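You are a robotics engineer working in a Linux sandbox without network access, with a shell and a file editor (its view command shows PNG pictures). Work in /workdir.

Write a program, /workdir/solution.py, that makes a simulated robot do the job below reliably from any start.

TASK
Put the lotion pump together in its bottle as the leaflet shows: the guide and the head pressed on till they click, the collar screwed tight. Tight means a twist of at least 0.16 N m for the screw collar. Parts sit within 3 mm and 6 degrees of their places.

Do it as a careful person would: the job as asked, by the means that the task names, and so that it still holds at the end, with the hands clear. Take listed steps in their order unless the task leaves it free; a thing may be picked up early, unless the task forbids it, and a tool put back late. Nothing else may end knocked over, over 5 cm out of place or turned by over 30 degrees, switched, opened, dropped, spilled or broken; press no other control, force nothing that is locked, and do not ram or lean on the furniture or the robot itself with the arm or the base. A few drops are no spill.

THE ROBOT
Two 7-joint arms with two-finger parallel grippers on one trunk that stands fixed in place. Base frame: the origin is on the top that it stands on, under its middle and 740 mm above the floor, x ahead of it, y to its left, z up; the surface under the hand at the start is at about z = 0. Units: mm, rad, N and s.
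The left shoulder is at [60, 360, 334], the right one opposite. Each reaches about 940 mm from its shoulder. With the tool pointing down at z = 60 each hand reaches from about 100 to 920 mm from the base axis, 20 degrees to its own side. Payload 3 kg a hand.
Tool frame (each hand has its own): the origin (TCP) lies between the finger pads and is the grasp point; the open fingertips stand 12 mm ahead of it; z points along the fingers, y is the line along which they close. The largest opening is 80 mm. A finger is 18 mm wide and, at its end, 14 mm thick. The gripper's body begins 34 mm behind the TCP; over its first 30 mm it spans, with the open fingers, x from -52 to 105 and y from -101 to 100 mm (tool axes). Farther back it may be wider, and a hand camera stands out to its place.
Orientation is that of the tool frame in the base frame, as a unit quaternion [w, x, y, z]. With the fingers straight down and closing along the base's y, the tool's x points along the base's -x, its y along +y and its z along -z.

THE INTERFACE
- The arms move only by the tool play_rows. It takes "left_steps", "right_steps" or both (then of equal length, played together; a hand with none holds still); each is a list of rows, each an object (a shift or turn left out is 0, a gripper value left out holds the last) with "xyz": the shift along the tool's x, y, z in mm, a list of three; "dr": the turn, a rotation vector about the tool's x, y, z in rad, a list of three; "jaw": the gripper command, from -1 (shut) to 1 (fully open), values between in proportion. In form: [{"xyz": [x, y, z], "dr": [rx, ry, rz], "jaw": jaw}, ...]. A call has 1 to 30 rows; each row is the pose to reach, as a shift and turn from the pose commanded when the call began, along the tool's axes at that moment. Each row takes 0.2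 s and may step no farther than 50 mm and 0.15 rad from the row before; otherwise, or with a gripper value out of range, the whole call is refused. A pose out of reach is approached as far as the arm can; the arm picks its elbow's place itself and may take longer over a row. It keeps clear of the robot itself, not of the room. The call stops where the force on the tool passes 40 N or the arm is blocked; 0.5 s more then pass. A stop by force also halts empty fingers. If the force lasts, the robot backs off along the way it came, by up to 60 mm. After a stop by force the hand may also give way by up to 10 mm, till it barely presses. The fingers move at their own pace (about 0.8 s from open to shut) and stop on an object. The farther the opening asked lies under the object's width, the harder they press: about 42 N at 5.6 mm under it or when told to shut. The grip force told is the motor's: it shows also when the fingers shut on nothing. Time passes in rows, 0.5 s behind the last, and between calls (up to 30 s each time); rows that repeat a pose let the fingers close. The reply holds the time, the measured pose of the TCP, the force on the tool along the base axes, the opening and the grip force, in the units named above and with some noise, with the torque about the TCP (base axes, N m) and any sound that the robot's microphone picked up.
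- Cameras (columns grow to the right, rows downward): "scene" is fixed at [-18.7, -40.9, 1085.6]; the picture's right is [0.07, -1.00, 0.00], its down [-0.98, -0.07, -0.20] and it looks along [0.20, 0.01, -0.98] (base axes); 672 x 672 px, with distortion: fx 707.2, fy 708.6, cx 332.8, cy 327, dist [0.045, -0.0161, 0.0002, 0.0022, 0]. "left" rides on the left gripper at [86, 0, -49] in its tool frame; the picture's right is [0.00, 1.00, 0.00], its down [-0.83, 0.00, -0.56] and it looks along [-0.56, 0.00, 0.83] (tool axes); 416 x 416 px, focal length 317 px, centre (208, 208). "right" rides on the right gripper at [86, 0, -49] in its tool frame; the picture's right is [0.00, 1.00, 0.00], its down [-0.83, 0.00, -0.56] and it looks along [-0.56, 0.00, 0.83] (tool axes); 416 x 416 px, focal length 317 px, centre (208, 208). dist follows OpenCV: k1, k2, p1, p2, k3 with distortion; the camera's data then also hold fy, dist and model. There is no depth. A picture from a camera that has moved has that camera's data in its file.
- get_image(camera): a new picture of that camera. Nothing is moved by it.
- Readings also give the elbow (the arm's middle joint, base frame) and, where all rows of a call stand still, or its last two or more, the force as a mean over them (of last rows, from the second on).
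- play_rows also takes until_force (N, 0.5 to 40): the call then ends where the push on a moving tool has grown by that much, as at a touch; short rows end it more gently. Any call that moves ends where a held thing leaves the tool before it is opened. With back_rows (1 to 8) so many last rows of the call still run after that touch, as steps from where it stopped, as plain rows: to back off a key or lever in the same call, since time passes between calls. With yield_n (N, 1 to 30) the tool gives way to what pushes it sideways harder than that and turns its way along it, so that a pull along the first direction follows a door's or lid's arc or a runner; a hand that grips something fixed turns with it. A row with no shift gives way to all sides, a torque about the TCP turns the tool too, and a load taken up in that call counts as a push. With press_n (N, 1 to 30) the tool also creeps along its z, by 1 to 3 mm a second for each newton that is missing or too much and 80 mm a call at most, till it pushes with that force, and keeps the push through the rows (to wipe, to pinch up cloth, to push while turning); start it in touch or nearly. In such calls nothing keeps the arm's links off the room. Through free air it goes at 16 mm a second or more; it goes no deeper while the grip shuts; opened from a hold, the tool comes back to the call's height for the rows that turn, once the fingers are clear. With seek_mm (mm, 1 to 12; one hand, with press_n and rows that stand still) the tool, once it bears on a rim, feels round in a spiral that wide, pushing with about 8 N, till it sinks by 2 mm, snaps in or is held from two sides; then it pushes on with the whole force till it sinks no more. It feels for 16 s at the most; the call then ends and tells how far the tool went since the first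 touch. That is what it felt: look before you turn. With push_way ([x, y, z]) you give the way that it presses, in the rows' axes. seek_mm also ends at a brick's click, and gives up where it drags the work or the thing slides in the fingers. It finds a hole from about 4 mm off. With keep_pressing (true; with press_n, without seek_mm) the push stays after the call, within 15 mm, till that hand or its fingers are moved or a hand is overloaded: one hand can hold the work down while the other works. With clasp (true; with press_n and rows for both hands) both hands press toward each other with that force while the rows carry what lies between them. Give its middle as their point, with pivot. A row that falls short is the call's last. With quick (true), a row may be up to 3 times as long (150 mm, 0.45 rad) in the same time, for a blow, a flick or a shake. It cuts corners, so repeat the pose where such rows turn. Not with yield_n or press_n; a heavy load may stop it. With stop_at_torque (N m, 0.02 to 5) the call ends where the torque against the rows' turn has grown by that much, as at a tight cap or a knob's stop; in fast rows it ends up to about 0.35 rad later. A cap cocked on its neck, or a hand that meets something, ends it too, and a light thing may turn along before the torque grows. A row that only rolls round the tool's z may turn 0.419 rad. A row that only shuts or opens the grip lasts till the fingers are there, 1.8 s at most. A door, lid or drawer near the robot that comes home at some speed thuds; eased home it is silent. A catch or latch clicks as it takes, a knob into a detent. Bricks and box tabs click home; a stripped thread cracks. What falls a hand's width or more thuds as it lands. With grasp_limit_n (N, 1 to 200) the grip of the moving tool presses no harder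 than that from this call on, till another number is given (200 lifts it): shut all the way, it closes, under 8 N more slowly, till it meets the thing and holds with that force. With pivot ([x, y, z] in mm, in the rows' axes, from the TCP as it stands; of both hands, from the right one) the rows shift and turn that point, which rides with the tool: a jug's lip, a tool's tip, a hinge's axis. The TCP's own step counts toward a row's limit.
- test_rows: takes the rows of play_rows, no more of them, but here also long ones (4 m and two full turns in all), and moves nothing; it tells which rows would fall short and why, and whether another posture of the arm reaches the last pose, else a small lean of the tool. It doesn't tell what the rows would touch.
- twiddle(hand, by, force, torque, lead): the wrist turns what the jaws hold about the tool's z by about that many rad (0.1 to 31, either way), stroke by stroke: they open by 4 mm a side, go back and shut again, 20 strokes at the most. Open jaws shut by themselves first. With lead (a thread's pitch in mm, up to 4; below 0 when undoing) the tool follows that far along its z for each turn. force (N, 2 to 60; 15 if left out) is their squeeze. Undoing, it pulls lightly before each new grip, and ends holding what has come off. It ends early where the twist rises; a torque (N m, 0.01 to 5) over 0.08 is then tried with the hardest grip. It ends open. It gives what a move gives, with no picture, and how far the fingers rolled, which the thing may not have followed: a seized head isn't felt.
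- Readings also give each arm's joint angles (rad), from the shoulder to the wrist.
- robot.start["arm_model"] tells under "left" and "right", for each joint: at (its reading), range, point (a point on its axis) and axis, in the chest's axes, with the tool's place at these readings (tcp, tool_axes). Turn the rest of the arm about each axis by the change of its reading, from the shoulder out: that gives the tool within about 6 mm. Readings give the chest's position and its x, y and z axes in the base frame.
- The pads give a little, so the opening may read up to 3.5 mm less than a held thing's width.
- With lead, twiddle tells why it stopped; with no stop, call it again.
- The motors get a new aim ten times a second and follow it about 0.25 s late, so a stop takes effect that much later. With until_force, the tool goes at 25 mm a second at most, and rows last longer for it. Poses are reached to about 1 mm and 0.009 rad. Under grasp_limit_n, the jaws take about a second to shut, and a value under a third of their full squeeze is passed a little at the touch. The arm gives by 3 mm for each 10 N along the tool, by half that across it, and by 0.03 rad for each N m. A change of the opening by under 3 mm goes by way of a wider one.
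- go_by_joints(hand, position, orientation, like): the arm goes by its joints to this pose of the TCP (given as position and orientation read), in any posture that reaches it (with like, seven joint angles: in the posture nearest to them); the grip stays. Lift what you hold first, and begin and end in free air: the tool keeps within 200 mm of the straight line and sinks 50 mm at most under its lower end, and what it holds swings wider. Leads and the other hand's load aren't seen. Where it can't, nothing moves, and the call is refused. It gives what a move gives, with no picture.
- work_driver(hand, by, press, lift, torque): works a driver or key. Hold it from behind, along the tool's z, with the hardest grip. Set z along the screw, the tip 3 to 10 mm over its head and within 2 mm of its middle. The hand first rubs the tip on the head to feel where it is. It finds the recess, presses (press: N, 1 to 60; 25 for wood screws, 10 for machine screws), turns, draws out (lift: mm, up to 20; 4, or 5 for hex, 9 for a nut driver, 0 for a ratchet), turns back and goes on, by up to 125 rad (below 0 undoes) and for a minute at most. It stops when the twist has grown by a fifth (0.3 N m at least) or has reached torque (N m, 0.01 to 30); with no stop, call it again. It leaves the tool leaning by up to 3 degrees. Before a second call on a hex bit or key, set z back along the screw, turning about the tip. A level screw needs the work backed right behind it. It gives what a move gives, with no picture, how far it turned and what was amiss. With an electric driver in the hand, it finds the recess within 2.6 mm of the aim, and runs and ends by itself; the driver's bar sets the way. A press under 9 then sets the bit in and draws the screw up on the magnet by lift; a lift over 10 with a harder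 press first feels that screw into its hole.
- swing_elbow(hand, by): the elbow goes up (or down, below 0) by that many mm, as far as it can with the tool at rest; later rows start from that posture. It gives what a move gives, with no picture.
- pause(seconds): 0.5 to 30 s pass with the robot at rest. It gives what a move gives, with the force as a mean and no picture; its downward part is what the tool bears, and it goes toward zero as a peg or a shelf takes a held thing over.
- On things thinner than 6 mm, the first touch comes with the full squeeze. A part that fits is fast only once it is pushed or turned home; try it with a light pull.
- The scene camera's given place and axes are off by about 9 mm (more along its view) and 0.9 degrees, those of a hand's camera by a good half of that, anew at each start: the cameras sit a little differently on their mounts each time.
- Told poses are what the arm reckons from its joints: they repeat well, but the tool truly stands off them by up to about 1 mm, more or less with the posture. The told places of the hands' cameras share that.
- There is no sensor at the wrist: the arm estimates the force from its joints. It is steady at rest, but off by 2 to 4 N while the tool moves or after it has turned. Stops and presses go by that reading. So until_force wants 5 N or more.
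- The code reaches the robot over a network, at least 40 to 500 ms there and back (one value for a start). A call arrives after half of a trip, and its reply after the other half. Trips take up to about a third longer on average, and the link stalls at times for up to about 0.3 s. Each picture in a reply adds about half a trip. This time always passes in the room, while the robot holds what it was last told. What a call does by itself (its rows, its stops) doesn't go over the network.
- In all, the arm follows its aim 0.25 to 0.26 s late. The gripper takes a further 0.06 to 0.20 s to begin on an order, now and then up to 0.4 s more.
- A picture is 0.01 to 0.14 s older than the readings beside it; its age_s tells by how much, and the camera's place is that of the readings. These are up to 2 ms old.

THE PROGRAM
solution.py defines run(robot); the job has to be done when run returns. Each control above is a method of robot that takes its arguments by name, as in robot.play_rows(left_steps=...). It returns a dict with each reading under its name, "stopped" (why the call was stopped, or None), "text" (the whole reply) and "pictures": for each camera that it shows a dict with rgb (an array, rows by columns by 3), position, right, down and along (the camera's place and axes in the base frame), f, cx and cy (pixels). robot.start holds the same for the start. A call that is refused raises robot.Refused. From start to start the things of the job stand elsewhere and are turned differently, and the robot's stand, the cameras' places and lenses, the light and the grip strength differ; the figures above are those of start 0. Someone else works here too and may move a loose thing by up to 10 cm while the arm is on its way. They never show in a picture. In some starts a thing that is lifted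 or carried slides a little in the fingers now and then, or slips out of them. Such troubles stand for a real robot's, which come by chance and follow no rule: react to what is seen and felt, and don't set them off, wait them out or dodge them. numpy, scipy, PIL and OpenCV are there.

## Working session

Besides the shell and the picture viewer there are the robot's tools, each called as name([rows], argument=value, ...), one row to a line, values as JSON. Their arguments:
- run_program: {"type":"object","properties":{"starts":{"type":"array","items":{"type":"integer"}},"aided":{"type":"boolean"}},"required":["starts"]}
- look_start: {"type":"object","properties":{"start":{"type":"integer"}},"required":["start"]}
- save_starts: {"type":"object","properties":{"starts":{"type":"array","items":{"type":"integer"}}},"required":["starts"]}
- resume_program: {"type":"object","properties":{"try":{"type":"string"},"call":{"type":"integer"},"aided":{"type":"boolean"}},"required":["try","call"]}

Start 0 reads:
clock: 0.0
left_position: [600.5, 274.0, 342.0]
left_orientation: [0.0, -0.001, 1.0, 0.0]
left_ft_force: [0.0, 0.0, 0.0]
left_torque: [0.0, 0.0, 0.0]
left_opening: 80.0
left_finger_force: 0.1
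left_joint angles: [0.106, -0.007, 0.052, 2.051, 0.0, 1.098, 0.159]
left_elbow: [139.0, 347.0, 651.0]
right_position: [538.2, -153.0, 276.9]
right_orientation: [0.0, -0.001, 1.0, 0.0]
right_ft_force: [0.0, 0.0, 0.0]
right_torque: [0.0, 0.0, 0.0]
right_opening: 80.0
right_finger_force: 0.0
right_joint angles: [0.326, -0.016, 0.08, 2.238, 0.002, 0.92, 0.407]
right_elbow: [131.2, -329.0, 650.9]
chest position: [-0.2, -0.1, 333.9]
chest axes: [[1.0, 0.0004, 0.0], [-0.0004, 1.0, 0.0], [0.0, 0.0, 1.0]]
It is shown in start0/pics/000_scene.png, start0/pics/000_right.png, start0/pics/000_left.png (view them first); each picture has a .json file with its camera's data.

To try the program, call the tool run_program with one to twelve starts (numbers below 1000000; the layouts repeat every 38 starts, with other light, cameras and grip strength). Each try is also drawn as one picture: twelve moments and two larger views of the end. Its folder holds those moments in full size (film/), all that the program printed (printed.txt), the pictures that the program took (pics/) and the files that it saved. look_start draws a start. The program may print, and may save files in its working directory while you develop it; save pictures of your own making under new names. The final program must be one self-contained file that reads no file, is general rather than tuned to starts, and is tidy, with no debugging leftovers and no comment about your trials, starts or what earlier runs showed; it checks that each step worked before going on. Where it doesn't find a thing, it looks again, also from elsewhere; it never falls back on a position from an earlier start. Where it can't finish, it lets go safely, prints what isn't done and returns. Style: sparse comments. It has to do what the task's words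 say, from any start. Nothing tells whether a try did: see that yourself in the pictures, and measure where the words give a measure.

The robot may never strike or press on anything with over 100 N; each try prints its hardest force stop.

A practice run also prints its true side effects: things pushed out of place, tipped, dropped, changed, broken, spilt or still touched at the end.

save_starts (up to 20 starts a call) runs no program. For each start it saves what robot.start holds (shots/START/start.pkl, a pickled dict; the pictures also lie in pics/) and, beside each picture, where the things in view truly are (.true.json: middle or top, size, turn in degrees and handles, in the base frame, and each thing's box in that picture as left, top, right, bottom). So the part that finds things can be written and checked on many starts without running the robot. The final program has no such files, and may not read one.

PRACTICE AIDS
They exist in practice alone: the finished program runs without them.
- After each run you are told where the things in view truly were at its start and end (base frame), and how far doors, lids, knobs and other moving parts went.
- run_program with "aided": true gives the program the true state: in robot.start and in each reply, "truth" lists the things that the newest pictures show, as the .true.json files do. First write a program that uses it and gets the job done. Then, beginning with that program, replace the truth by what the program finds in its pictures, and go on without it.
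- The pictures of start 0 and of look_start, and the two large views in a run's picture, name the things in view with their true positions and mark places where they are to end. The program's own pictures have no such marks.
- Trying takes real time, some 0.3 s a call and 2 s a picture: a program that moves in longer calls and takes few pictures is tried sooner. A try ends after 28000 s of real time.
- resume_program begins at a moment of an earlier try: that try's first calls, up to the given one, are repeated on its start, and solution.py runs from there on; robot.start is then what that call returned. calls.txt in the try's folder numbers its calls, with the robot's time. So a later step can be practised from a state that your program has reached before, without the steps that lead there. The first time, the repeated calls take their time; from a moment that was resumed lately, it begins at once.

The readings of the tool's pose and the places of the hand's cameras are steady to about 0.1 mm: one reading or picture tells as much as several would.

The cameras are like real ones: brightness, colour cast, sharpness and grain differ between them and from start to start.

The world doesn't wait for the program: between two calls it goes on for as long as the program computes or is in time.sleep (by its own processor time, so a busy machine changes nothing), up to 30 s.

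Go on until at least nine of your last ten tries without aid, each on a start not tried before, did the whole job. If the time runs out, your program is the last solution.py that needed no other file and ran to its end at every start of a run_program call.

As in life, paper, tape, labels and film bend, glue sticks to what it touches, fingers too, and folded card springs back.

```bash
cd /workdir; ls -laR . | head -50; cat start0/pics/*.json; nproc; free -g; python3 -c "import cv2,numpy,scipy;print(cv2.__version__,numpy.__version__,scipy.__version__)"; pip list 2>/dev/null
```

```text
.:
total 16
drwxr-xr-x  4 agent agent 4096 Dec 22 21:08 .
drwxr-xr-x 22 root  root  4096 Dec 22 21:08 ..
drwxr-xr-x  2 agent agent 4096 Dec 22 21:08 pics
drwxr-xr-x  3 agent agent 4096 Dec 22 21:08 start0

./pics:
total 8
drwxr-xr-x 2 agent agent 4096 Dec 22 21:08 .
drwxr-xr-x 4 agent agent 4096 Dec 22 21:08 ..

./start0:
total 12
drwxr-xr-x 3 agent agent 4096 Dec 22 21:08 .
drwxr-xr-x 4 agent agent 4096 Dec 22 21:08 ..
drwxr-xr-x 2 agent agent 4096 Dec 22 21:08 pics

./start0/pics:
total 1004
drwxr-xr-x 2 agent agent   4096 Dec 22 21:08 .
drwxr-xr-x 3 agent agent   4096 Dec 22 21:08 ..
-rw-r--r-- 1 agent agent    192 Jan  1  1970 000_left.json
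-rw-r--r-- 1 agent agent 216251 Jan  1  1970 000_left.png
-rw-r--r-- 1 agent agent    192 Jan  1  1970 000_right.json
-rw-r--r-- 1 agent agent 226875 Jan  1  1970 000_right.png
-rw-r--r-- 1 agent agent    272 Jan  1  1970 000_scene.json
-rw-r--r-- 1 agent agent 558900 Jan  1  1970 000_scene.png
{"position": [514.7, 273.6, 390.7], "right": [-0.0014, 1.0, 0.0009], "down": [0.8266, 0.0006, 0.5627], "along": [0.5627, 0.0016, -0.8266], "f": 317.1, "cx": 208.0, "cy": 208.0, "age_s": 0.041}{"position": [452.7, -153.5, 325.7], "right": [-0.0016, 1.0, 0.0006], "down": [0.8265, 0.0009, 0.5631], "along": [0.5631, 0.0014, -0.8265], "f": 317.1, "cx": 208.0, "cy": 208.0, "age_s": 0.03}{"position": [-18.7, -40.9, 1085.6], "right": [0.0683, -0.9977, 0.0], "down": [-0.9775, -0.067, -0.2001], "along": [0.1996, 0.0137, -0.9798], "f": 707.2, "cx": 332.8, "cy": 327.0, "fy": 708.6, "dist": [0.045, -0.0161, 0.0002, 0.0022, 0], "model": "radial", "age_s": 0.046}2
               total        used        free      shared  buff/cache   available
Mem:               3           0           3           0           0           3
Swap:              0           0           0
4.12.0 2.3.5 1.16.1
```

View /workdir/start0/pics/000_scene.png

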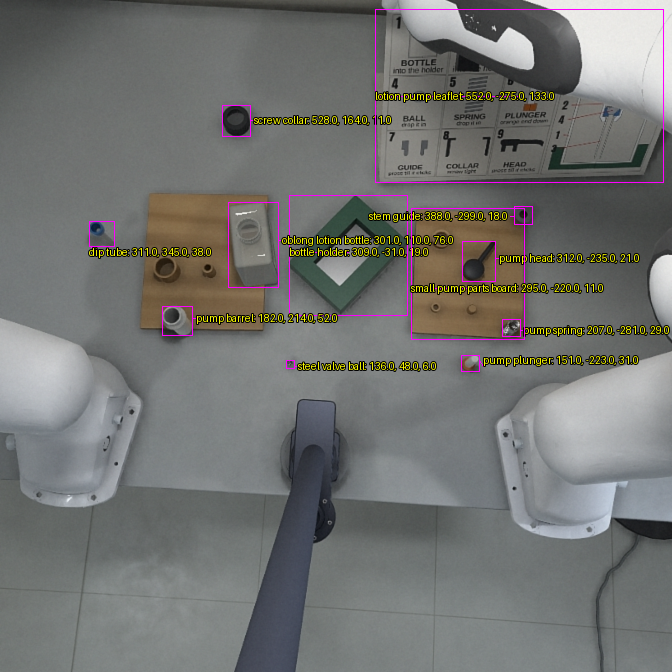

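View /workdir/start0/pics/000_right.png

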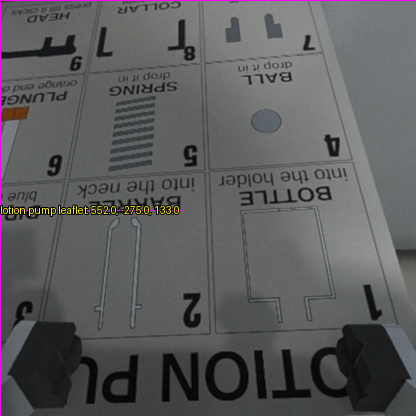

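View /workdir/start0/pics/000_left.png

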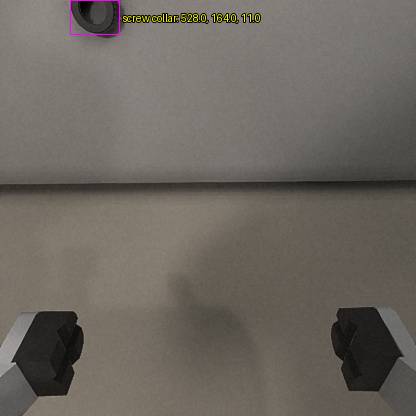

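save_starts(starts=[0,1,2,3,4,5,6,7,8,9,10,11,12,13,14,15,16,17,18,19])

```text
shots/0: start.pkl, pics/000_scene.true.json, pics/000_right.true.json, pics/000_left.true.json
shots/1: start.pkl, pics/000_scene.true.json, pics/000_right.true.json, pics/000_left.true.json
shots/2: start.pkl, pics/000_scene.true.json, pics/000_right.true.json, pics/000_left.true.json
shots/3: start.pkl, pics/000_scene.true.json, pics/000_right.true.json, pics/000_left.true.json
shots/4: start.pkl, pics/000_scene.true.json, pics/000_right.true.json, pics/000_left.true.json
shots/5: start.pkl, pics/000_scene.true.json, pics/000_right.true.json, pics/000_left.true.json
shots/6: start.pkl, pics/000_scene.true.json, pics/000_right.true.json, pics/000_left.true.json
shots/7: start.pkl, pics/000_scene.true.json, pics/000_right.true.json, pics/000_left.true.json
shots/8: start.pkl, pics/000_scene.true.json, pics/000_right.true.json, pics/000_left.true.json
shots/9: start.pkl, pics/000_scene.true.json, pics/000_right.true.json, pics/000_left.true.json
shots/10: start.pkl, pics/000_scene.true.json, pics/000_right.true.json, pics/000_left.true.json
shots/11: start.pkl, pics/000_scene.true.json, pics/000_right.true.json, pics/000_left.true.json
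shots/12: start.pkl, pics/000_scene.true.json, pics/000_right.true.json, pics/000_left.true.json
shots/13: start.pkl, pics/000_scene.true.json, pics/000_right.true.json, pics/000_left.true.json
shots/14: start.pkl, pics/000_scene.true.json, pics/000_right.true.json, pics/000_left.true.json
shots/15: start.pkl, pics/000_scene.true.json, pics/000_right.true.json, pics/000_left.true.json
shots/16: start.pkl, pics/000_scene.true.json, pics/000_right.true.json, pics/000_left.true.json
shots/17: start.pkl, pics/000_scene.true.json, pics/000_right.true.json, pics/000_left.true.json
shots/18: start.pkl, pics/000_scene.true.json, pics/000_right.true.json, pics/000_left.true.json
shots/19: start.pkl, pics/000_scene.true.json, pics/000_right.true.json, pics/000_left.true.json
```

look_start(start=1)

```text
clock: 0.0
left_position: [553.1, 86.0, 347.7]
left_orientation: [0.0, 0.0, 1.0, 0.001]
left_ft_force: [0.0, 0.0, 0.0]
left_torque: [0.0, 0.0, 0.0]
left_opening: 80.0
left_finger_force: 0.1
left_joint angles: [0.41, 0.038, 0.098, 1.979, -0.005, 1.124, 0.511]
left_elbow: [142.9, 315.1, 647.1]
right_position: [541.8, -385.7, 356.4]
right_orientation: [0.0, 0.0, 1.0, 0.0]
right_ft_force: [0.0, 0.0, 0.0]
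right_torque: [0.0, 0.0, 0.0]
right_opening: 80.0
right_finger_force: 0.1
right_joint angles: [-0.042, -0.213, -0.01, 2.246, -0.002, 1.11, -0.052]
right_elbow: [73.8, -361.0, 660.1]
chest position: [-0.0, 0.0, 334.0]
chest axes: [[1.0, 0.0004, 0.0], [-0.0004, 1.0, 0.0], [0.0, 0.0, 1.0]]
pictures: runs/002_start1/pics/000_scene.png, runs/002_start1/pics/000_right.png, runs/002_start1/pics/000_left.png
```

```bash
cd /workdir; ls -R shots/0 runs; cat shots/0/pics/000_scene.true.json; echo; cat shots/0/pics/000_right.true.json; python3 -c "
import pickle
s=pickle.load(open('shots/0/start.pkl','rb'))
for k,v in s.items():
    if k=='pictures':
        for c,p in v.items(): print(c,{a:(b if a!='rgb' else b.shape) for a,b in p.items()})
    else: print(k,repr(v))
"
```

```text
runs:
002_start1

runs/002_start1:
pics

runs/002_start1/pics:
000_left.json
000_left.png
000_right.json
000_right.png
000_scene.json
000_scene.png

shots/0:
pics
start.pkl

shots/0/pics:
000_left.json
000_left.png
000_left.true.json
000_right.json
000_right.png
000_right.true.json
000_scene.json
000_scene.png
000_scene.true.json
{"time_s": 0.0, "things": [{"name": "bottle holder", "centre": [309.0, -31.0, 19.0], "size": [150.0, 110.0, 38.0], "yaw": -40.0, "tilt": 0, "foot_top_z": [0.0, 38.0], "box": [289, 195, 407, 315]}, {"name": "oblong lotion bottle", "centre": [301.0, 110.0, 76.0], "size": [95.0, 54.0, 134.0], "yaw": -169.0, "tilt": 0, "foot_top_z": [9.0, 143.0], "box": [228, 202, 278, 287]}, {"name": "pump barrel", "centre": [182.0, 214.0, 52.0], "size": [35.0, 35.0, 86.0], "yaw": 93.0, "tilt": 0, "foot_top_z": [9.0, 95.0], "box": [162, 306, 192, 335]}, {"name": "dip tube", "centre": [311.0, 345.0, 38.0], "size": [20.0, 20.0, 76.0], "yaw": 99.0, "tilt": 0, "foot_top_z": [0.0, 76.0], "box": [89, 221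, 114, 246]}, {"name": "steel valve ball", "centre": [136.0, 48.0, 6.0], "size": [12.0, 12.0, 12.0], "yaw": 30.0, "tilt": 0, "foot_top_z": [0.0, 12.0], "box": [286, 360, 294, 368]}, {"name": "pump spring", "centre": [207.0, -281.0, 29.0], "size": [19.0, 19.0, 40.0], "yaw": 167.0, "tilt": 0, "foot_top_z": [9.0, 49.0], "box": [502, 319, 520, 336]}, {"name": "pump plunger", "centre": [151.0, -223.0, 31.0], "size": [20.0, 20.0, 62.0], "yaw": -21.0, "tilt": 0, "foot_top_z": [0.0, 62.0], "box": [461, 355, 479, 371]}, {"name": "stem guide", "centre": [388.0, -299.0, 18.0], "size": [26.0, 26.0, 18.0], "yaw": 179.0, "tilt": 0, "foot_top_z": [9.0, 27.0], "box": [514, 206, 532, 224]}, {"name": "screw collar", "centre": [528.0, 164.0, 11.0], "size": [43.0, 42.0, 22.0], "yaw": -147.0, "tilt": 0, "foot_top_z": [0.0, 22.0], "box": [222, 105, 250, 136]}, {"name": "pump head", "centre": [312.0, -235.0, 21.0], "size": [73.0, 32.0, 24.0], "yaw": -34.0, "tilt": 0, "foot_top_z": [9.0, 33.0], "box": [462, 241, 495, 281]}, {"name": "lotion pump leaflet", "centre": [552.0, -275.0, 133.0], "size": [420.0, 193.0, 265.0], "yaw": -85.0, "tilt": 0, "foot_top_z": [0.0, 265.0], "box": [375, 9, 663, 182]}, {"name": "small pump parts board", "centre": [295.0, -220.0, 11.0], "size": [170.0, 200.0, 22.0], "yaw": -90.0, "tilt": 0, "foot_top_z": [0.0, 22.0], "box": [411, 208, 524, 339]}]}
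{"time_s": 0.0, "things": [{"name": "bottle holder", "centre": [309.0, -31.0, 19.0], "size": [150.0, 110.0, 38.0], "yaw": -40.0, "tilt": 0, "foot_top_z": [0.0, 38.0]}, {"name": "oblong lotion bottle", "centre": [301.0, 110.0, 76.0], "size": [95.0, 54.0, 134.0], "yaw": -169.0, "tilt": 0, "foot_top_z": [9.0, 143.0]}, {"name": "pump barrel", "centre": [182.0, 214.0, 52.0], "size": [35.0, 35.0, 86.0], "yaw": 93.0, "tilt": 0, "foot_top_z": [9.0, 95.0]}, {"name": "dip tube", "centre": [311.0, 345.0, 38.0], "size": [20.0, 20.0, 76.0], "yaw": 99.0, "tilt": 0, "foot_top_z": [0.0, 76.0]}, {"name": "steel valve ball", "centre": [136.0, 48.0, 6.0], "size": [12.0, 12.0, 12.0], "yaw": 30.0, "tilt": 0, "foot_top_z": [0.0, 12.0]}, {"name": "pump spring", "centre": [207.0, -281.0, 29.0], "size": [19.0, 19.0, 40.0], "yaw": 167.0, "tilt": 0, "foot_top_z": [9.0, 49.0]}, {"name": "pump plunger", "centre": [151.0, -223.0, 31.0], "size": [20.0, 20.0, 62.0], "yaw": -21.0, "tilt": 0, "foot_top_z": [0.0, 62.0]}, {"name": "stem guide", "centre": [388.0, -299.0, 18.0], "size": [26.0, 26.0, 18.0], "yaw": 179.0, "tilt": 0, "foot_top_z": [9.0, 27.0]}, {"name": "screw collar", "centre": [528.0, 164.0, 11.0], "size": [43.0, 42.0, 22.0], "yaw": -147.0, "tilt": 0, "foot_top_z": [0.0, 22.0]}, {"name": "pump head", "centre": [312.0, -235.0, 21.0], "size": [73.0, 32.0, 24.0], "yaw": -34.0, "tilt": 0, "foot_top_z": [9.0, 33.0]}, {"name": "lotion pump leaflet", "centre": [552.0, -275.0, 133.0], "size": [420.0, 193.0, 265.0], "yaw": -85.0, "tilt": 0, "foot_top_z": [0.0, 265.0], "box": [0, 0, 416, 416]}, {"name": "small pump parts board", "centre": [295.0, -220.0, 11.0], "size": [170.0, 200.0, 22.0], "yaw": -90.0, "tilt": 0, "foot_top_z": [0.0, 22.0]}]}stopped None
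text 'clock: 0.0\nleft_position: [600.5, 274.0, 342.0]\nleft_orientation: [0.0, -0.001, 1.0, 0.0]\nleft_ft_force: [0.0, 0.0, 0.0]\nleft_torque: [0.0, 0.0, 0.0]\nleft_opening: 80.0\nleft_finger_force: 0.1\nleft_joint angles: [0.106, -0.007, 0.052, 2.051, 0.0, 1.098, 0.159]\nleft_elbow: [139.0, 347.0, 651.0]\nright_position: [538.2, -153.0, 276.9]\nright_orientation: [0.0, -0.001, 1.0, 0.0]\nright_ft_force: [0.0, 0.0, 0.0]\nright_torque: [0.0, 0.0, 0.0]\nright_opening: 80.0\nright_finger_force: 0.0\nright_joint angles: [0.326, -0.016, 0.08, 2.238, 0.002, 0.92, 0.407]\nright_elbow: [131.2, -329.0, 650.9]\nchest position: [-0.2, -0.1, 333.9]\nchest axes: [[1.0, 0.0004, 0.0], [-0.0004, 1.0, 0.0], [0.0, 0.0, 1.0]]'
clock 0.0
left_position [600.5, 274.0, 342.0]
left_orientation [0.0, -0.001, 1.0, 0.0]
left_ft_force [0.0, 0.0, 0.0]
left_torque [0.0, 0.0, 0.0]
left_opening 80.0
left_finger_force 0.1
left_joint angles [0.106, -0.007, 0.052, 2.051, 0.0, 1.098, 0.159]
left_elbow [139.0, 347.0, 651.0]
right_position [538.2, -153.0, 276.9]
right_orientation [0.0, -0.001, 1.0, 0.0]
right_ft_force [0.0, 0.0, 0.0]
right_torque [0.0, 0.0, 0.0]
right_opening 80.0
right_finger_force 0.0
right_joint angles [0.326, -0.016, 0.08, 2.238, 0.002, 0.92, 0.407]
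right_elbow [131.2, -329.0, 650.9]
chest position [-0.2, -0.1, 333.9]
chest axes [[1.0, 0.0004, 0.0], [-0.0004, 1.0, 0.0], [0.0, 0.0, 1.0]]
scene {'position': array([ -18.7,  -40.9, 1085.6]), 'right': array([ 0.0683, -0.9977,  0.    ]), 'down': array([-0.9775, -0.067 , -0.2001]), 'along': array([ 0.1996,  0.0137, -0.9798]), 'f': 707.2, 'cx': 332.8, 'cy': 327.0, 'fy': 708.6, 'dist': array([ 0.045 , -0.0161,  0.0002,  0.0022,  0.    ]), 'model': 'radial', 'age_s': 0.046, 'rgb': (672, 672, 3)}
right {'position': array([ 452.7, -153.5,  325.7]), 'right': array([-1.6e-03,  1.0e+00,  6.0e-04]), 'down': array([0.8265, 0.0009, 0.5631]), 'along': array([ 0.5631,  0.0014, -0.8265]), 'f': 317.1, 'cx': 208.0, 'cy': 208.0, 'age_s': 0.03, 'rgb': (416, 416, 3)}
left {'position': array([514.7, 273.6, 390.7]), 'right': array([-1.4e-03,  1.0e+00,  9.0e-04]), 'down': array([8.266e-01, 6.000e-04, 5.627e-01]), 'along': array([ 0.5627,  0.0016, -0.8266]), 'f': 317.1, 'cx': 208.0, 'cy': 208.0, 'age_s': 0.041, 'rgb': (416, 416, 3)}
arm_model {'left': {'at': [0.10612, -0.00768, 0.05184, 2.05129, -0.00017, 1.09851, 0.15882], 'range': [[-2.86234, 2.86234], [-1.72788, 1.72788], [-2.86234, 2.86234], [0.10472, 3.03687], [-2.86234, 2.86234], [-0.57596, 3.12414], [-3.64774, 2.07694]], 'point': [[60.0, 360.0, 0.0], [60.0, 360.0, 0.0], [57.6, 360.3, 316.0], [139.1, 347.3, 316.7], [513.8, 287.7, 215.2], [513.8, 287.7, 215.2], [600.6, 273.9, 108.2]], 'axis': [[0.0, 0.0, -1.0], [0.1059, 0.9944, 0.0], [0.0077, -0.0008, -1.0], [0.1573, 0.9876, 0.0004], [-0.8792, 0.1398, 0.4554], [0.1573, 0.9875, 0.0005], [0.0006, -0.0006, 1.0]], 'slides': [False, False, False, False, False, False, False], 'tcp': [600.6, 273.9, 8.2], 'tool_axes': [[-1.0, -0.0009, 0.0006], [-0.0009, 1.0, 0.0006], [-0.0006, 0.0006, -1.0]]}, 'right':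 {'at': [0.32673, -0.01588, 0.08116, 2.23786, 0.00157, 0.91961, 0.40596], 'range': [[-2.86234, 2.86234], [-1.72788, 1.72788], [-2.86234, 2.86234], [0.10472, 3.03687], [-2.86234, 2.86234], [-0.57596, 3.12414], [-3.64774, 2.07694]], 'point': [[60.0, -360.0, 0.0], [60.0, -360.0, 0.0], [55.2, -361.6, 316.0], [131.0, -328.9, 317.3], [457.3, -188.1, 150.2], [457.3, -188.1, 150.2], [538.1, -153.3, 43.1]], 'axis': [[0.0, 0.0, 1.0], [-0.321, 0.9471, 0.0], [-0.0151, -0.0051, 0.9999], [-0.3967, 0.918, -0.0013], [0.7304, 0.3148, -0.6061], [-0.3959, 0.9183, -0.0001], [-0.0001, -0.0001, -1.0]], 'slides': [False, False, False, False, False, False, False], 'tcp': [538.1, -153.3, -56.9], 'tool_axes': [[-1.0, -0.0011, 0.0001], [-0.0011, 1.0, -0.0001], [-0.0001, -0.0001, -1.0]]}}
```

View /workdir/runs/002_start1/pics/000_scene.png

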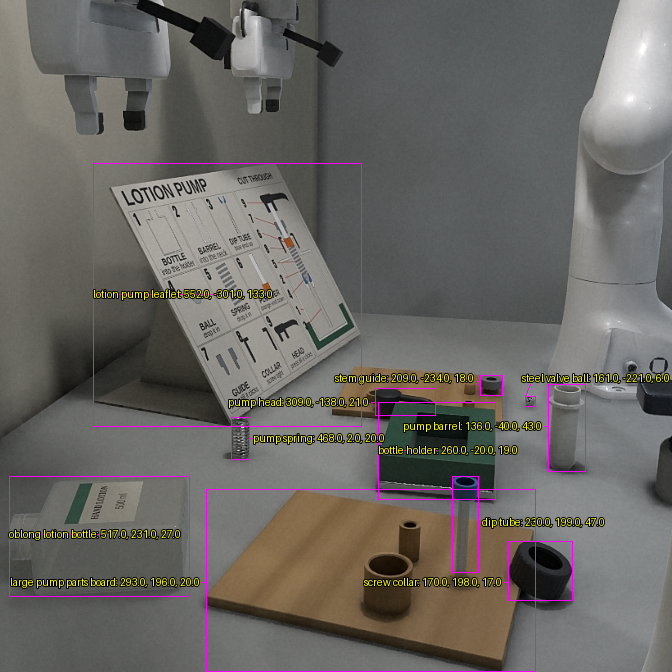

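save_starts(starts=[20,21,22,23,24,25,26,27,28,29,30,31,32,33,34,35,36,37,38,39])

```text
shots/20: start.pkl, pics/000_scene.true.json, pics/000_right.true.json, pics/000_left.true.json
shots/21: start.pkl, pics/000_scene.true.json, pics/000_right.true.json, pics/000_left.true.json
shots/22: start.pkl, pics/000_scene.true.json, pics/000_right.true.json, pics/000_left.true.json
shots/23: start.pkl, pics/000_scene.true.json, pics/000_right.true.json, pics/000_left.true.json
shots/24: start.pkl, pics/000_scene.true.json, pics/000_right.true.json, pics/000_left.true.json
shots/25: start.pkl, pics/000_scene.true.json, pics/000_right.true.json, pics/000_left.true.json
shots/26: start.pkl, pics/000_scene.true.json, pics/000_right.true.json, pics/000_left.true.json
shots/27: start.pkl, pics/000_scene.true.json, pics/000_right.true.json, pics/000_left.true.json
shots/28: start.pkl, pics/000_scene.true.json, pics/000_right.true.json, pics/000_left.true.json
shots/29: start.pkl, pics/000_scene.true.json, pics/000_right.true.json, pics/000_left.true.json
shots/30: start.pkl, pics/000_scene.true.json, pics/000_right.true.json, pics/000_left.true.json
shots/31: start.pkl, pics/000_scene.true.json, pics/000_right.true.json, pics/000_left.true.json
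shots/32: start.pkl, pics/000_scene.true.json, pics/000_right.true.json, pics/000_left.true.json
shots/33: start.pkl, pics/000_scene.true.json, pics/000_right.true.json, pics/000_left.true.json
shots/34: start.pkl, pics/000_scene.true.json, pics/000_right.true.json, pics/000_left.true.json
shots/35: start.pkl, pics/000_scene.true.json, pics/000_right.true.json, pics/000_left.true.json
shots/36: start.pkl, pics/000_scene.true.json, pics/000_right.true.json, pics/000_left.true.json
shots/37: start.pkl, pics/000_scene.true.json, pics/000_right.true.json, pics/000_left.true.json
shots/38: start.pkl, pics/000_scene.true.json, pics/000_right.true.json, pics/000_left.true.json
shots/39: start.pkl, pics/000_scene.true.json, pics/000_right.true.json, pics/000_left.true.json
```

```bash
cd /workdir; mkdir -p dev view; cat > dev/survey.py <<'E'
import json,pickle,sys,numpy as np,cv2,collections
T=collections.defaultdict(list)
for s in range(40):
    d={}
    for c in ['scene','left','right']:
        for t in json.load(open(f'shots/{s}/pics/000_{c}.true.json'))['things']: d[t['name']]=t
    for n,t in d.items(): T[n].append((s,t))
    st=pickle.load(open(f'shots/{s}/start.pkl','rb'))
    p=st['pictures']['scene']
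    print(s,p['position'],p['along'],p['f'],p['rgb'].shape,st['left_position'],st['right_position'],st['chest position'], st['pictures']['left']['f'])
for n,l in T.items():
    print(n)
    for s,t in l: print('  ',s,[int(x) for x in t['centre']],[int(x) for x in t['size']],t['yaw'],t['tilt'],t['foot_top_z'],{k:v for k,v in t.items() if k not in('name','centre','size','yaw','tilt','foot_top_z','box')} or '')
E
python3 dev/survey.py > dev/survey.txt; head -130 dev/survey.txt
```

```text
0 [ -18.7  -40.9 1085.6] [ 0.1996  0.0137 -0.9798] 707.2 (672, 672, 3) [600.5, 274.0, 342.0] [538.2, -153.0, 276.9] [-0.2, -0.1, 333.9] 317.1
1 [218.1 826.5 374.6] [ 0.1853 -0.9475 -0.2607] 859.6 (672, 672, 3) [553.1, 86.0, 347.7] [541.8, -385.7, 356.4] [-0.0, 0.0, 334.0] 317.1
2 [-165.2   55.8 1411.5] [ 0.3395 -0.1032 -0.9349] 906.9 (672, 672, 3) [485.4, 11.7, 355.4] [389.3, -547.7, 259.5] [-0.1, 0.1, 334.1] 317.1
3 [-104.2  -80.1  999.2] [ 0.4353  0.024  -0.9   ] 645.7 (672, 672, 3) [487.5, 221.5, 347.0] [529.3, -142.9, 359.5] [0.0, 0.2, 334.1] 317.1
4 [ -75.3  -36.8 1042.7] [ 0.2423  0.0309 -0.9697] 664.8 (672, 672, 3) [546.8, 119.8, 255.2] [436.2, -291.2, 323.1] [0.0, 0.0, 334.0] 317.1
5 [  15.4  152.7 1039.4] [ 0.2147  0.0111 -0.9766] 743.9 (672, 672, 3) [416.3, 443.4, 356.7] [484.0, 35.6, 279.0] [0.0, 0.1, 334.0] 317.1
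6 [ -35.1   -4.6 1051.6] [ 0.3327 -0.0372 -0.9423] 655.2 (672, 672, 3) [528.4, 184.7, 272.1] [495.1, -246.8, 294.4] [0.2, -0.0, 334.0] 317.1
7 [ -90.7  184.5 1043. ] [ 0.3889 -0.2019 -0.8989] 838.3 (672, 672, 3) [451.5, 497.3, 313.1] [559.9, -64.1, 318.9] [-0.0, -0.1, 334.1] 317.1
8 [ -82.3  132.6 1096.8] [ 0.2854 -0.0604 -0.9565] 701.6 (672, 672, 3) [421.1, 540.7, 361.2] [624.9, 10.9, 262.6] [-0.0, 0.1, 334.1] 317.1
9 [-80.4 -83.9 990.3] [ 0.3691  0.0215 -0.9291] 680.4 (672, 672, 3) [582.6, 215.8, 260.2] [568.8, -313.2, 282.7] [-0.0, 0.1, 334.0] 317.1
10 [ 106.5 -809.4  478.5] [ 0.3119  0.86   -0.404 ] 882.4 (672, 672, 3) [505.9, 291.4, 257.1] [579.1, -177.2, 309.1] [0.1, -0.1, 334.0] 317.1
11 [ 106.5 -881.7  481.4] [ 0.3482  0.8496 -0.3962] 852.3 (672, 672, 3) [515.2, 171.9, 304.2] [615.2, -274.0, 301.9] [0.1, -0.1, 334.0] 317.1
12 [ -24.4   54.7 1061.2] [ 0.2494 -0.0388 -0.9676] 623.6 (672, 672, 3) [566.3, 290.1, 271.1] [533.0, -214.2, 286.2] [-0.0, -0.0, 333.7] 317.1
13 [-97.7  -3.2 876.6] [ 0.3818 -0.0198 -0.9241] 288.1 (672, 672, 3) [485.4, 252.3, 335.4] [694.3, -359.5, 241.0] [-0.1, -0.2, 334.0] 317.1
14 [-108.6  143.  1032.5] [ 0.3365 -0.0867 -0.9377] 578.1 (672, 672, 3) [610.4, 297.0, 258.8] [553.0, -126.6, 329.2] [-0.0, -0.1, 334.1] 317.1
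15 [  46.6  -69.6 1072.2] [ 0.2178 -0.0128 -0.9759] 533.4 (672, 672, 3) [500.9, 221.0, 259.6] [563.2, -274.8, 342.0] [0.0, -0.1, 334.0] 317.1
16 [ 14.8 715.2 683.2] [ 0.4272 -0.6566 -0.6216] 781.8 (672, 672, 3) [481.5, 390.8, 332.8] [627.4, -70.5, 296.5] [-0.2, 0.1, 334.1] 317.1
17 [  15.7  153.5 1078.9] [ 0.1733 -0.141  -0.9747] 643.3 (672, 672, 3) [522.9, 421.3, 267.0] [530.9, -48.0, 272.2] [-0.0, 0.1, 334.0] 317.1
18 [ 296.  1097.   328.2] [-0.0271 -0.9675 -0.2513] 865.6 (672, 672, 3) [427.6, 518.3, 338.3] [553.3, 85.1, 325.3] [-0.1, -0.0, 334.1] 317.1
19 [-561.   373.3  480.1] [ 0.7729 -0.5509 -0.3149] 665.1 (672, 672, 3) [485.0, -11.5, 290.1] [454.9, -494.1, 265.8] [-0.1, -0.0, 334.0] 317.1
20 [ -40.    83.3 1065.9] [ 0.1987 -0.084  -0.9765] 719.2 (672, 672, 3) [536.6, 404.4, 250.1] [634.0, -10.1, 315.9] [0.1, -0.1, 334.1] 317.1
21 [-102.4   79.2 1018.1] [ 0.3761 -0.0384 -0.9258] 663.1 (672, 672, 3) [543.0, 396.3, 253.6] [624.3, -25.0, 254.0] [0.1, -0.1, 334.1] 317.1
22 [-439.9  571.6  384.6] [ 0.6217 -0.7269 -0.2919] 906.9 (672, 672, 3) [472.6, 300.3, 318.7] [493.7, -145.8, 257.9] [-0.1, -0.1, 333.9] 317.1
23 [  55.5   31.8 1071.6] [ 0.2008 -0.0301 -0.9792] 618.3 (672, 672, 3) [610.5, 262.5, 294.9] [596.9, -278.9, 357.0] [0.1, 0.2, 334.0] 317.1
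24 [ 62.9 730.4 794.2] [ 0.2771 -0.6008 -0.7499] 738.1 (672, 672, 3) [477.8, 381.5, 346.8] [534.0, -140.2, 344.4] [0.1, -0.0, 334.0] 317.1
25 [-119.7  143.7 1010. ] [ 0.3475 -0.0498 -0.9364] 689.9 (672, 672, 3) [424.1, 480.7, 351.5] [541.4, 102.5, 327.2] [-0.1, 0.1, 334.0] 317.1
26 [  -6.8    3.7 1096.6] [ 0.2758 -0.0632 -0.9591] 627.6 (672, 672, 3) [481.6, 468.1, 329.5] [568.3, -27.5, 360.2] [-0.0, -0.0, 334.0] 317.1
27 [-99.4  11.3 876.1] [ 0.3678  0.0686 -0.9274] 297.6 (672, 672, 3) [580.5, 269.3, 303.5] [507.4, -131.6, 315.2] [0.1, -0.0, 333.7] 317.1
28 [  -9.4  -19.3 1072.1] [ 0.2003 -0.0029 -0.9797] 703.0 (672, 672, 3) [500.0, 348.0, 347.4] [547.7, -109.1, 352.0] [0.1, -0.1, 334.0] 317.1
29 [-3.9900e+01 -5.0000e-01  1.0215e+03] [ 0.3622 -0.1064 -0.926 ] 552.7 (672, 672, 3) [503.9, 229.0, 267.8] [633.3, -262.2, 271.2] [0.0, 0.1, 333.9] 317.1
30 [ 173.  -773.9  404.1] [ 0.28    0.8993 -0.3361] 781.9 (672, 672, 3) [496.8, 399.7, 310.4] [666.6, -96.3, 291.3] [-0.1, -0.2, 333.8] 317.1
31 [-92.8  14.9 881.7] [ 0.4421  0.0984 -0.8916] 344.9 (672, 672, 3) [290.1, 445.4, 351.9] [540.8, 99.9, 318.1] [-0.0, -0.1, 333.8] 317.1
32 [  170.4 -1030.6   409.5] [ 0.24    0.9148 -0.3248] 882.8 (672, 672, 3) [556.8, 59.4, 271.0] [427.8, -361.2, 336.1] [0.1, -0.0, 333.9] 317.1
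33 [  26.6 -159.1 1087.5] [ 0.1025  0.0364 -0.9941] 603.6 (672, 672, 3) [526.5, 71.2, 340.5] [477.0, -472.5, 290.3] [0.1, -0.1, 334.2] 317.1
34 [  69.2 -833.8  489. ] [ 0.397   0.8231 -0.406 ] 906.9 (672, 672, 3) [596.4, 168.8, 326.2] [447.2, -392.2, 330.5] [-0.2, -0.2, 333.9] 317.1
35 [ -16.5   21.1 1088.9] [ 0.1831  0.0128 -0.983 ] 665.9 (672, 672, 3) [507.1, 250.5, 341.8] [492.7, -265.4, 265.8] [0.0, 0.1, 333.9] 317.1
36 [  221.4 -1006.6   401.8] [ 0.1842  0.9262 -0.3291] 870.8 (672, 672, 3) [657.8, 199.8, 289.9] [587.2, -286.0, 294.0] [0.1, -0.0, 334.0] 317.1
37 [ -28.9  -46.8 1020.2] [ 0.4195 -0.0568 -0.906 ] 709.7 (672, 672, 3) [486.5, 197.2, 283.6] [620.2, -260.3, 353.9] [0.1, 0.1, 333.9] 317.1
38 [ -71.3   92.6 1042. ] [ 0.3401 -0.1643 -0.9259] 565.6 (672, 672, 3) [550.6, 343.6, 347.6] [670.3, -168.9, 318.9] [0.2, 0.1, 334.1] 317.1
39 [ -75.7 -140.  1000.2] [ 0.372   0.0282 -0.9278] 589.5 (672, 672, 3) [645.3, 153.8, 278.0] [485.2, -271.6, 350.5] [-0.0, -0.0, 333.9] 317.1
bottle holder
   0 [309, -31, 19] [150, 110, 38] -40.0 0 [0.0, 38.0] 
   1 [260, -20, 19] [150, 110, 38] -90.0 0 [0.0, 38.0] 
   2 [260, -120, 19] [150, 110, 38] -90.0 0 [0.0, 38.0] 
   3 [235, -11, 19] [150, 110, 38] 101.0 0 [0.0, 38.0] 
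   4 [211, -8, 19] [150, 110, 38] -89.0 0 [0.0, 38.0] 
   5 [199, 193, 19] [150, 110, 38] -165.0 0 [0.0, 38.0] 
   6 [223, -112, 19] [150, 110, 38] -91.0 0 [0.0, 38.0] 
   7 [215, 32, 19] [150, 110, 38] -92.0 0 [0.0, 38.0] 
   8 [331, 98, 19] [150, 110, 38] 167.0 0 [0.0, 38.0] 
   9 [255, -21, 19] [150, 110, 38] -86.0 0 [0.0, 38.0] 
   10 [158, 29, 19] [150, 110, 38] 178.0 0 [0.0, 38.0] 
   11 [326, -14, 19] [150, 110, 38] 76.0 0 [0.0, 38.0] 
   12 [164, -23, 19] [150, 110, 38] 67.0 0 [0.0, 38.0] 
   13 [330, -31, 19] [150, 110, 38] 143.0 0 [0.0, 38.0] 
   14 [221, -28, 19] [150, 110, 38] -40.0 0 [0.0, 38.0] 
   15 [320, 27, 19] [150, 110, 38] -94.0 0 [0.0, 38.0] 
   16 [263, 0, 19] [150, 110, 38] -89.0 0 [0.0, 38.0] 
   17 [269, 66, 19] [150, 110, 38] -91.0 0 [0.0, 38.0] 
   18 [305, 178, 19] [150, 110, 38] 104.0 0 [0.0, 38.0] 
   19 [284, -114, 19] [150, 110, 38] -172.0 0 [0.0, 38.0] 
   20 [260, 30, 19] [150, 110, 38] -90.0 0 [0.0, 38.0] 
   21 [155, 88, 19] [150, 110, 38] -94.0 0 [0.0, 38.0] 
   22 [243, 26, 19] [150, 110, 38] 171.0 0 [0.0, 38.0] 
   23 [224, -48, 19] [150, 110, 38] 6.0 0 [0.0, 38.0] 
   24 [146, 45, 19] [150, 110, 38] 177.0 0 [0.0, 38.0] 
   25 [165, 172, 19] [150, 110, 38] 179.0 0 [0.0, 38.0] 
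   26 [154, 33, 19] [150, 110, 38] -84.0 0 [0.0, 38.0] 
   27 [179, 31, 19] [150, 110, 38] -22.0 0 [0.0, 38.0] 
   28 [200, 31, 19] [150, 110, 38] -144.0 0 [0.0, 38.0] 
   29 [195, -24, 19] [150, 110, 38] 165.0 0 [0.0, 38.0] 
   30 [315, 58, 19] [150, 110, 38] -90.0 0 [0.0, 38.0] 
   31 [191, 85, 19] [150, 110, 38] 70.0 0 [0.0, 38.0] 
   32 [245, -114, 19] [150, 110, 38] 39.0 0 [0.0, 38.0] 
   33 [293, -115, 19] [150, 110, 38] 145.0 0 [0.0, 38.0] 
   34 [296, -26, 19] [150, 110, 38] 13.0 0 [0.0, 38.0] 
   35 [255, 41, 19] [150, 110, 38] 81.0 0 [0.0, 38.0] 
   36 [260, -120, 19] [150, 110, 38] -90.0 0 [0.0, 38.0] 
   37 [327, -82, 19] [150, 110, 38] -7.0 0 [0.0, 38.0] 
   38 [309, -31, 19] [150, 110, 38] -40.0 0 [0.0, 38.0] 
   39 [260, -20, 19] [150, 110, 38] -90.0 0 [0.0, 38.0] 
oblong lotion bottle
   0 [301, 110, 76] [95, 54, 134] -169.0 0 [9.0, 143.0] 
   1 [517, 231, 27] [95, 54, 134] -73.0 90 [0.0, 54.0] 
   2 [364, 207, 72] [95, 54, 134] 123.0 6 [0.0, 144.0] 
   3 [183, 145, 76] [95, 54, 134] 166.0 0 [9.0, 143.0] 
   4 [318, 326, 75] [95, 54, 134] -73.0 10 [-1.0, 150.0] 
   5 [466, 397, 72] [95, 54, 134] 13.0 7 [0.0, 145.0] 
   6 [407, -120, 27] [95, 54, 134] 175.0 90 [0.0, 54.0] 
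   7 [303, 256, 76] [95, 54, 134] -42.0 0 [9.0, 143.0] 
   8 [132, 66, 67] [95, 54, 134] 110.0 0 [0.0, 134.0] 
   9 [432, 35, 27] [95, 54, 134] -168.0 90 [0.0, 54.0] 
   10 [386, 101, 67] [95, 54, 134] -9.0 0 [0.0, 134.0] 
   11 [479, 288, 67] [95, 54, 134] 166.0 0 [0.0, 134.0] 
   12 [109, 189, 67] [95, 54, 134] -102.0 0 [0.0, 134.0] 
   13 [131, 208, 27] [95, 54, 134] 78.0 90 [0.0, 54.0] 
   14 [377, 373, 67] [95, 54, 134] -35.0 0 [0.0, 134.0] 
   15 [347, 341, 76] [95, 54, 134] -37.0 0 [9.0, 143.0] 
   16 [498, 49, 67] [95, 54, 134] 116.0 0 [0.0, 134.0] 
   17 [496, 134, 67] [95, 54, 134] -121.0 0 [0.0, 134.0] 
   18 [372, 548, 67] [95, 54, 134] 158.0 0 [0.0, 134.0] 
   19 [511, 128, 67] [95, 54, 134] 105.0 0 [0.0, 134.0] 
   20 [410, 133, 74] [95, 54, 134] -21.0 9 [-1.0, 149.0] 
   21 [344, 414, 73] [95, 54, 134] -56.0 8 [-1.0, 147.0] 
   23 [446, 203, 72] [95, 54, 134] -144.0 6 [0.0, 144.0] 
   24 [503, 237, 67] [95, 54, 134] 135.0 0 [0.0, 134.0] 
   26 [181, 189, 76] [95, 54, 134] 169.0 0 [9.0, 143.0] 
   27 [244, 443, 27] [95, 54, 134] 162.0 90 [0.0, 54.0] 
   28 [363, 304, 76] [95, 54, 134] 14.0 0 [9.0, 143.0] 
   29 [449, 297, 67] [95, 54, 134] 152.0 0 [0.0, 134.0] 
   30 [238, 460, 27] [95, 54, 134] -153.0 90 [0.0, 54.0] 
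   31 [505, 348, 27] [95, 54, 134] -47.0 90 [0.0, 54.0] 
   32 [429, 118, 76] [95, 54, 134] 20.0 0 [9.0, 143.0] 
   33 [470, -8, 71] [95, 54, 134] -48.0 12 [-1.0, 142.0] 
   34 [394, 116, 76] [95, 54, 134] -30.0 0 [9.0, 143.0] 
   35 [49, 139, 67] [95, 54, 134] 114.0 0 [0.0, 134.0] 
   36 [304, 252, 67] [95, 54, 134] -139.0 0 [0.0, 134.0] 
   37 [464, 127, 72] [95, 54, 134] -171.0 6 [0.0, 143.0] 
   38 [301, 110, 76] [95, 54, 134] -169.0 0 [9.0, 143.0] 
   39 [517, 231, 27] [95, 54, 134] -73.0 90 [0.0, 54.0] 
pump barrel
   0 [182, 214, 52] [35, 35, 86] 93.0 0 [9.0, 95.0] 
   1 [136, -40, 43] [35, 35, 86] 75.0 0 [0.0, 86.0] 
   2 [222, 275, 43] [35, 35, 86] -83.0 0 [0.0, 86.0] 
   3 [229, 249, 52] [35, 35, 86] -22.0 0 [9.0, 95.0] 
   4 [106, 133, 43] [35, 35, 86] -111.0 0 [0.0, 86.0] 
   5 [227, 480, 52] [35, 35, 86] 65.0 0 [9.0, 95.0] 
   6 [406, 248, 43] [35, 35, 86] 29.0 0 [0.0, 86.0] 
   7 [405, 187, 43] [35, 35, 86] -142.0 0 [0.0, 86.0] 
   8 [299, 374, 52] [35, 35, 86] -151.0 0 [9.0, 95.0] 
```

```bash
cd /workdir; cat > dev/survey2.py <<'E'
import json,pickle,sys,numpy as np,cv2,collections
names=['pump barrel','dip tube','steel valve ball','pump spring','pump plunger','stem guide','screw collar','pump head']
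alln=set()
for s in range(38):
    d={}
    for c in ['scene','left','right']:
        for t in json.load(open(f'shots/{s}/pics/000_{c}.true.json'))['things']: d[t['name']]=t
    alln|=set(d)
    o=f'{s:2d} '
    for n in names:
        t=d.get(n)
        o+= (f"{n.split()[-1][:3]} {t['centre'][0]:.0f},{t['centre'][1]:.0f},{t['centre'][2]:.0f}"+(f" T{t['tilt']}" if t['tilt'] else '')+'|') if t else ' -- |'
    t=d.get('lotion pump leaflet')
    if t: o+=f"L {t['centre'][0]:.0f},{t['centre'][1]:.0f},{t['yaw']:.0f}"
    print(o)
print(alln)
E
python3 dev/survey2.py
cat > dev/mont.py <<'E'
import sys,cv2,numpy as np
def mont(ims,cols,out,size=None):
    ims=[cv2.imread(i) if isinstance(i,str) else i for i in ims]
    if size: ims=[cv2.resize(i,(size,size),interpolation=cv2.INTER_AREA if i.shape[0]>size else cv2.INTER_CUBIC) for i in ims]
    while len(ims)%cols: ims.append(np.zeros_like(ims[0]))
    cv2.imwrite(out,np.vstack([np.hstack(ims[i:i+cols]) for i in range(0,len(ims),cols)]))
if __name__=='__main__':
    mont(sys.argv[4:],int(sys.argv[2]),sys.argv[1],int(sys.argv[3]))
E
python3 dev/mont.py view/a.jpg 3 560 $(for i in 2 3 4 5 6 13 18 19 22; do echo shots/$i/pics/000_scene.png; done)
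```

```text
 0 bar 182,214,52|tub 311,345,38|bal 136,48,6|spr 207,-281,29|plu 151,-223,31|gui 388,-299,18|col 528,164,11|hea 312,-235,21|L 552,-275,-85
 1 bar 136,-40,43|tub 230,199,47|bal 161,-221,6|spr 468,2,20| -- |gui 209,-234,18|col 170,198,17 T17|hea 309,-138,21|L 552,-301,-102
 2 bar 222,275,43|tub 450,53,38|bal 284,-455,6|spr 315,-368,29|plu 398,-307,40|gui 420,-419,12 T66|col 146,-79,11|hea 387,-108,12|L 562,-376,-99
 3 bar 229,249,52|tub 302,214,47|bal 301,-137,15|spr 93,46,20|plu 279,-242,40|gui 490,-39,9|col 505,226,11|hea 420,17,12|L 573,-294,-92
 4 bar 106,133,43|tub 364,56,38|bal 219,-277,15|spr 157,-267,29|plu 151,-181,40|gui 8,-104,9|col 439,-5,11|hea 220,-207,21|L 494,-283,-99
 5 bar 227,480,52|tub 485,315,38|bal 441,-34,6 T96|spr 316,212,20|plu 331,-71,40|gui 169,-172,9|col 48,175,11|hea 226,40,21|L 545,-55,-86
 6 bar 406,248,43|tub 196,139,47|bal 392,-330,15|spr 116,-244,20|plu 490,-116,31|gui 337,-151,12 T66|col 127,156,11|hea 230,-426,12|L 551,-372,-84
 7 bar 405,187,43|tub 91,-40,38|bal 319,106,6|spr 371,-174,20|plu 430,89,31|gui 90,65,9|col 157,198,20|hea 211,-153,21|L 513,-243,-91
 8 bar 299,374,52|tub 577,227,38|bal 447,134,6|spr 263,-221,9 T90|plu 113,-20,31|gui 214,-173,18|col 514,348,11|hea 100,-158,12|L 570,-199,-84
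 9 bar 223,184,52|tub 404,309,47|bal 181,-210,6|spr 272,-227,29|plu 391,-301,40|gui 319,-290,18|col 79,198,11|hea 376,-34,12|L 544,-262,-91
10 bar 491,264,43|tub 431,206,38|bal 315,-213,15|spr 292,-278,20|plu 245,-171,40|gui 360,-162,13 T90|col 304,333,20|hea 341,-49,12|L 500,-219,-87
11 bar 219,195,52|tub 317,326,38|bal 354,-330,6|spr 198,25,20|plu 184,-14,31|gui 407,-320,9|col 118,-5,11|hea 303,-177,21|L 553,-300,-90
12 bar 218,265,52|tub 394,395,38|bal 383,-135,15|spr 298,-158,29|plu 485,68,31|gui 78,-165,9|col 314,20,11|hea 450,-11,12|L 525,-279,-93
13 bar 344,325,43|tub 132,23,38| -- |spr 155,-239,20|plu 105,74,31|gui 362,-340,9|col 383,150,20|hea 138,-135,12 T180|L 551,-304,-90
14 bar 108,216,43|tub 245,323,7 T85|bal 349,-21,6|spr 254,-264,29|plu 149,-176,8 T95|gui 344,-359,9|col 216,216,20|hea 299,-160,21|L 531,-289,-95
15 bar 501,266,43|tub 459,163,38|bal 171,-54,6|spr 81,11,20|plu 221,-174,40|gui 246,-231,18|col 46,-101,11|hea 475,43,12|L 568,-239,-91
16 bar 368,223,52|tub 410,-26,38|bal 371,-211,15|spr 353,-90,9 T90| -- | -- |col 316,340,11|hea 375,-303,12|L 554,-298,-94
17 bar 167,230,43|tub 340,220,47|bal 361,-95,15|spr 277,-192,29|plu 149,-105,31|gui 85,-198,9|col 403,267,20|hea 252,-103,21|L 532,-173,-94
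18 bar 415,241,43|tub 259,474,47|bal 159,-60,6|spr 345,-33,29|plu 251,-105,40|gui 321,-99,18|col 232,581,11|hea 163,195,12|L 568,-79,-106
19 bar 440,-38,43|tub 355,83,47| -- |spr 518,-136,20|plu 27,-148,31|gui 349,-502,9|col 354,170,20|hea 326,-263,21|L 568,-394,-81
20 bar 302,149,52|tub 300,233,47|bal 264,-95,15|spr 386,-22,20|plu 126,177,31|gui 171,-136,13 T90|col 6,107,11|hea 532,176,12|L 556,-240,-89
21 bar 368,141,43|tub 230,264,47|bal 382,57,6|spr 372,-185,29|plu 301,84,31|gui 489,56,9|col 563,114,11|hea 238,-132,21|L 554,-194,-90
22 bar 175,154,52|tub 101,185,38|bal 130,66,6|spr 210,-106,29|plu 272,-332,31| -- |col 20,177,11| -- |L 517,-235,-79
23 bar 327,12,16 T86|tub 316,424,38|bal 282,-195,15|spr 310,-150,29|plu 416,-68,31|gui 109,-182,9|col 568,150,11|hea 598,67,12|L 565,-290,-95
24 bar 321,367,52|tub 161,263,38|bal 351,-243,6|spr 287,133,20|plu 314,-258,31| -- |col 370,441,11|hea 353,115,12|L 559,-182,-99
25 bar 461,384,43|tub 472,281,38|bal 443,203,6|spr 124,64,20|plu 201,-152,31|gui 427,-69,9|col 356,307,20|hea 365,98,12 T17|L 560,-87,-89
26 bar 590,205,43|tub 571,96,38|bal 431,36,6|spr 396,-49,20|plu 480,205,31|gui 143,-117,13 T90|col 306,150,18 T21|hea 275,15,12|L 550,-252,-88
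27 bar 285,174,52|tub 30,206,38| -- |spr 227,-168,29|plu 286,-285,31|gui 287,-194,18|col 450,209,11|hea 63,-218,12|L 478,-238,-88
28 bar 155,229,43|tub 480,113,38|bal 344,24,6|spr 392,-160,29|plu 287,-183,40|gui 347,-177,18|col 311,169,20|hea 58,-193,12|L 547,-246,-99
29 bar 317,234,52|tub 348,321,38|bal 400,57,6|spr 188,-104,10 T90|plu 233,-344,31|gui 327,-36,9|col 173,241,20|hea 274,-232,21|L 557,-280,-81
30 bar 258,182,43|tub 354,225,12 T94|bal 316,-260,6|spr 142,67,20|plu 222,76,31|gui 105,-176,9|col 551,329,16 T13|hea 224,-144,21|L 541,-171,-83
31 bar 340,471,43|tub 392,164,38| -- |spr 397,-64,29|plu 153,-79,8 T95|gui 501,155,9|col 212,326,20|hea 291,-251,12|L 562,-171,-92
32 bar 260,101,52|tub 415,42,47|bal 385,-232,15|spr 310,-350,29|plu 216,-280,40|gui 229,-367,18|col 545,15,11|hea 231,-451,12|L 559,-381,-81
33 bar 388,136,52|tub 400,205,38|bal 366,-437,6|spr 268,-306,29|plu 32,-125,31|gui 411,-308,9|col 186,87,18 T19|hea 312,-502,12|L 573,-371,-101
34 bar 467,19,43|tub 305,349,38|bal 250,-284,15| -- |plu 396,-331,40|gui 370,-167,18|col 196,214,20|hea 238,-180,21|L 564,-276,-92
35 bar 310,171,52|tub 335,415,38|bal 135,-190,6|spr 228,-253,29|plu 166,-128,40|gui 240,-183,18|col 445,70,11|hea 313,-204,21|L 517,-248,-91
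36 bar 489,99,16 T86|tub 245,143,47|bal 464,-28,6|spr 164,-416,9 T90|plu 475,25,31|gui 406,-417,9|col 333,7,20|hea 75,-189,12|L 559,-400,-84
37 bar 322,193,52|tub 237,225,47|bal 444,-66,6|spr 105,-131,20|plu 135,5,31|gui 354,-458,9|col 311,34,16 T15|hea 77,-213,12|L 573,-332,-91
{'pump spring', 'large pump parts board', 'bottle holder', 'pump head', 'lotion pump leaflet', 'screw collar', 'stem guide', 'oblong lotion bottle', 'dip tube', 'small pump parts board', 'pump barrel', 'steel valve ball', 'pump plunger'}
```

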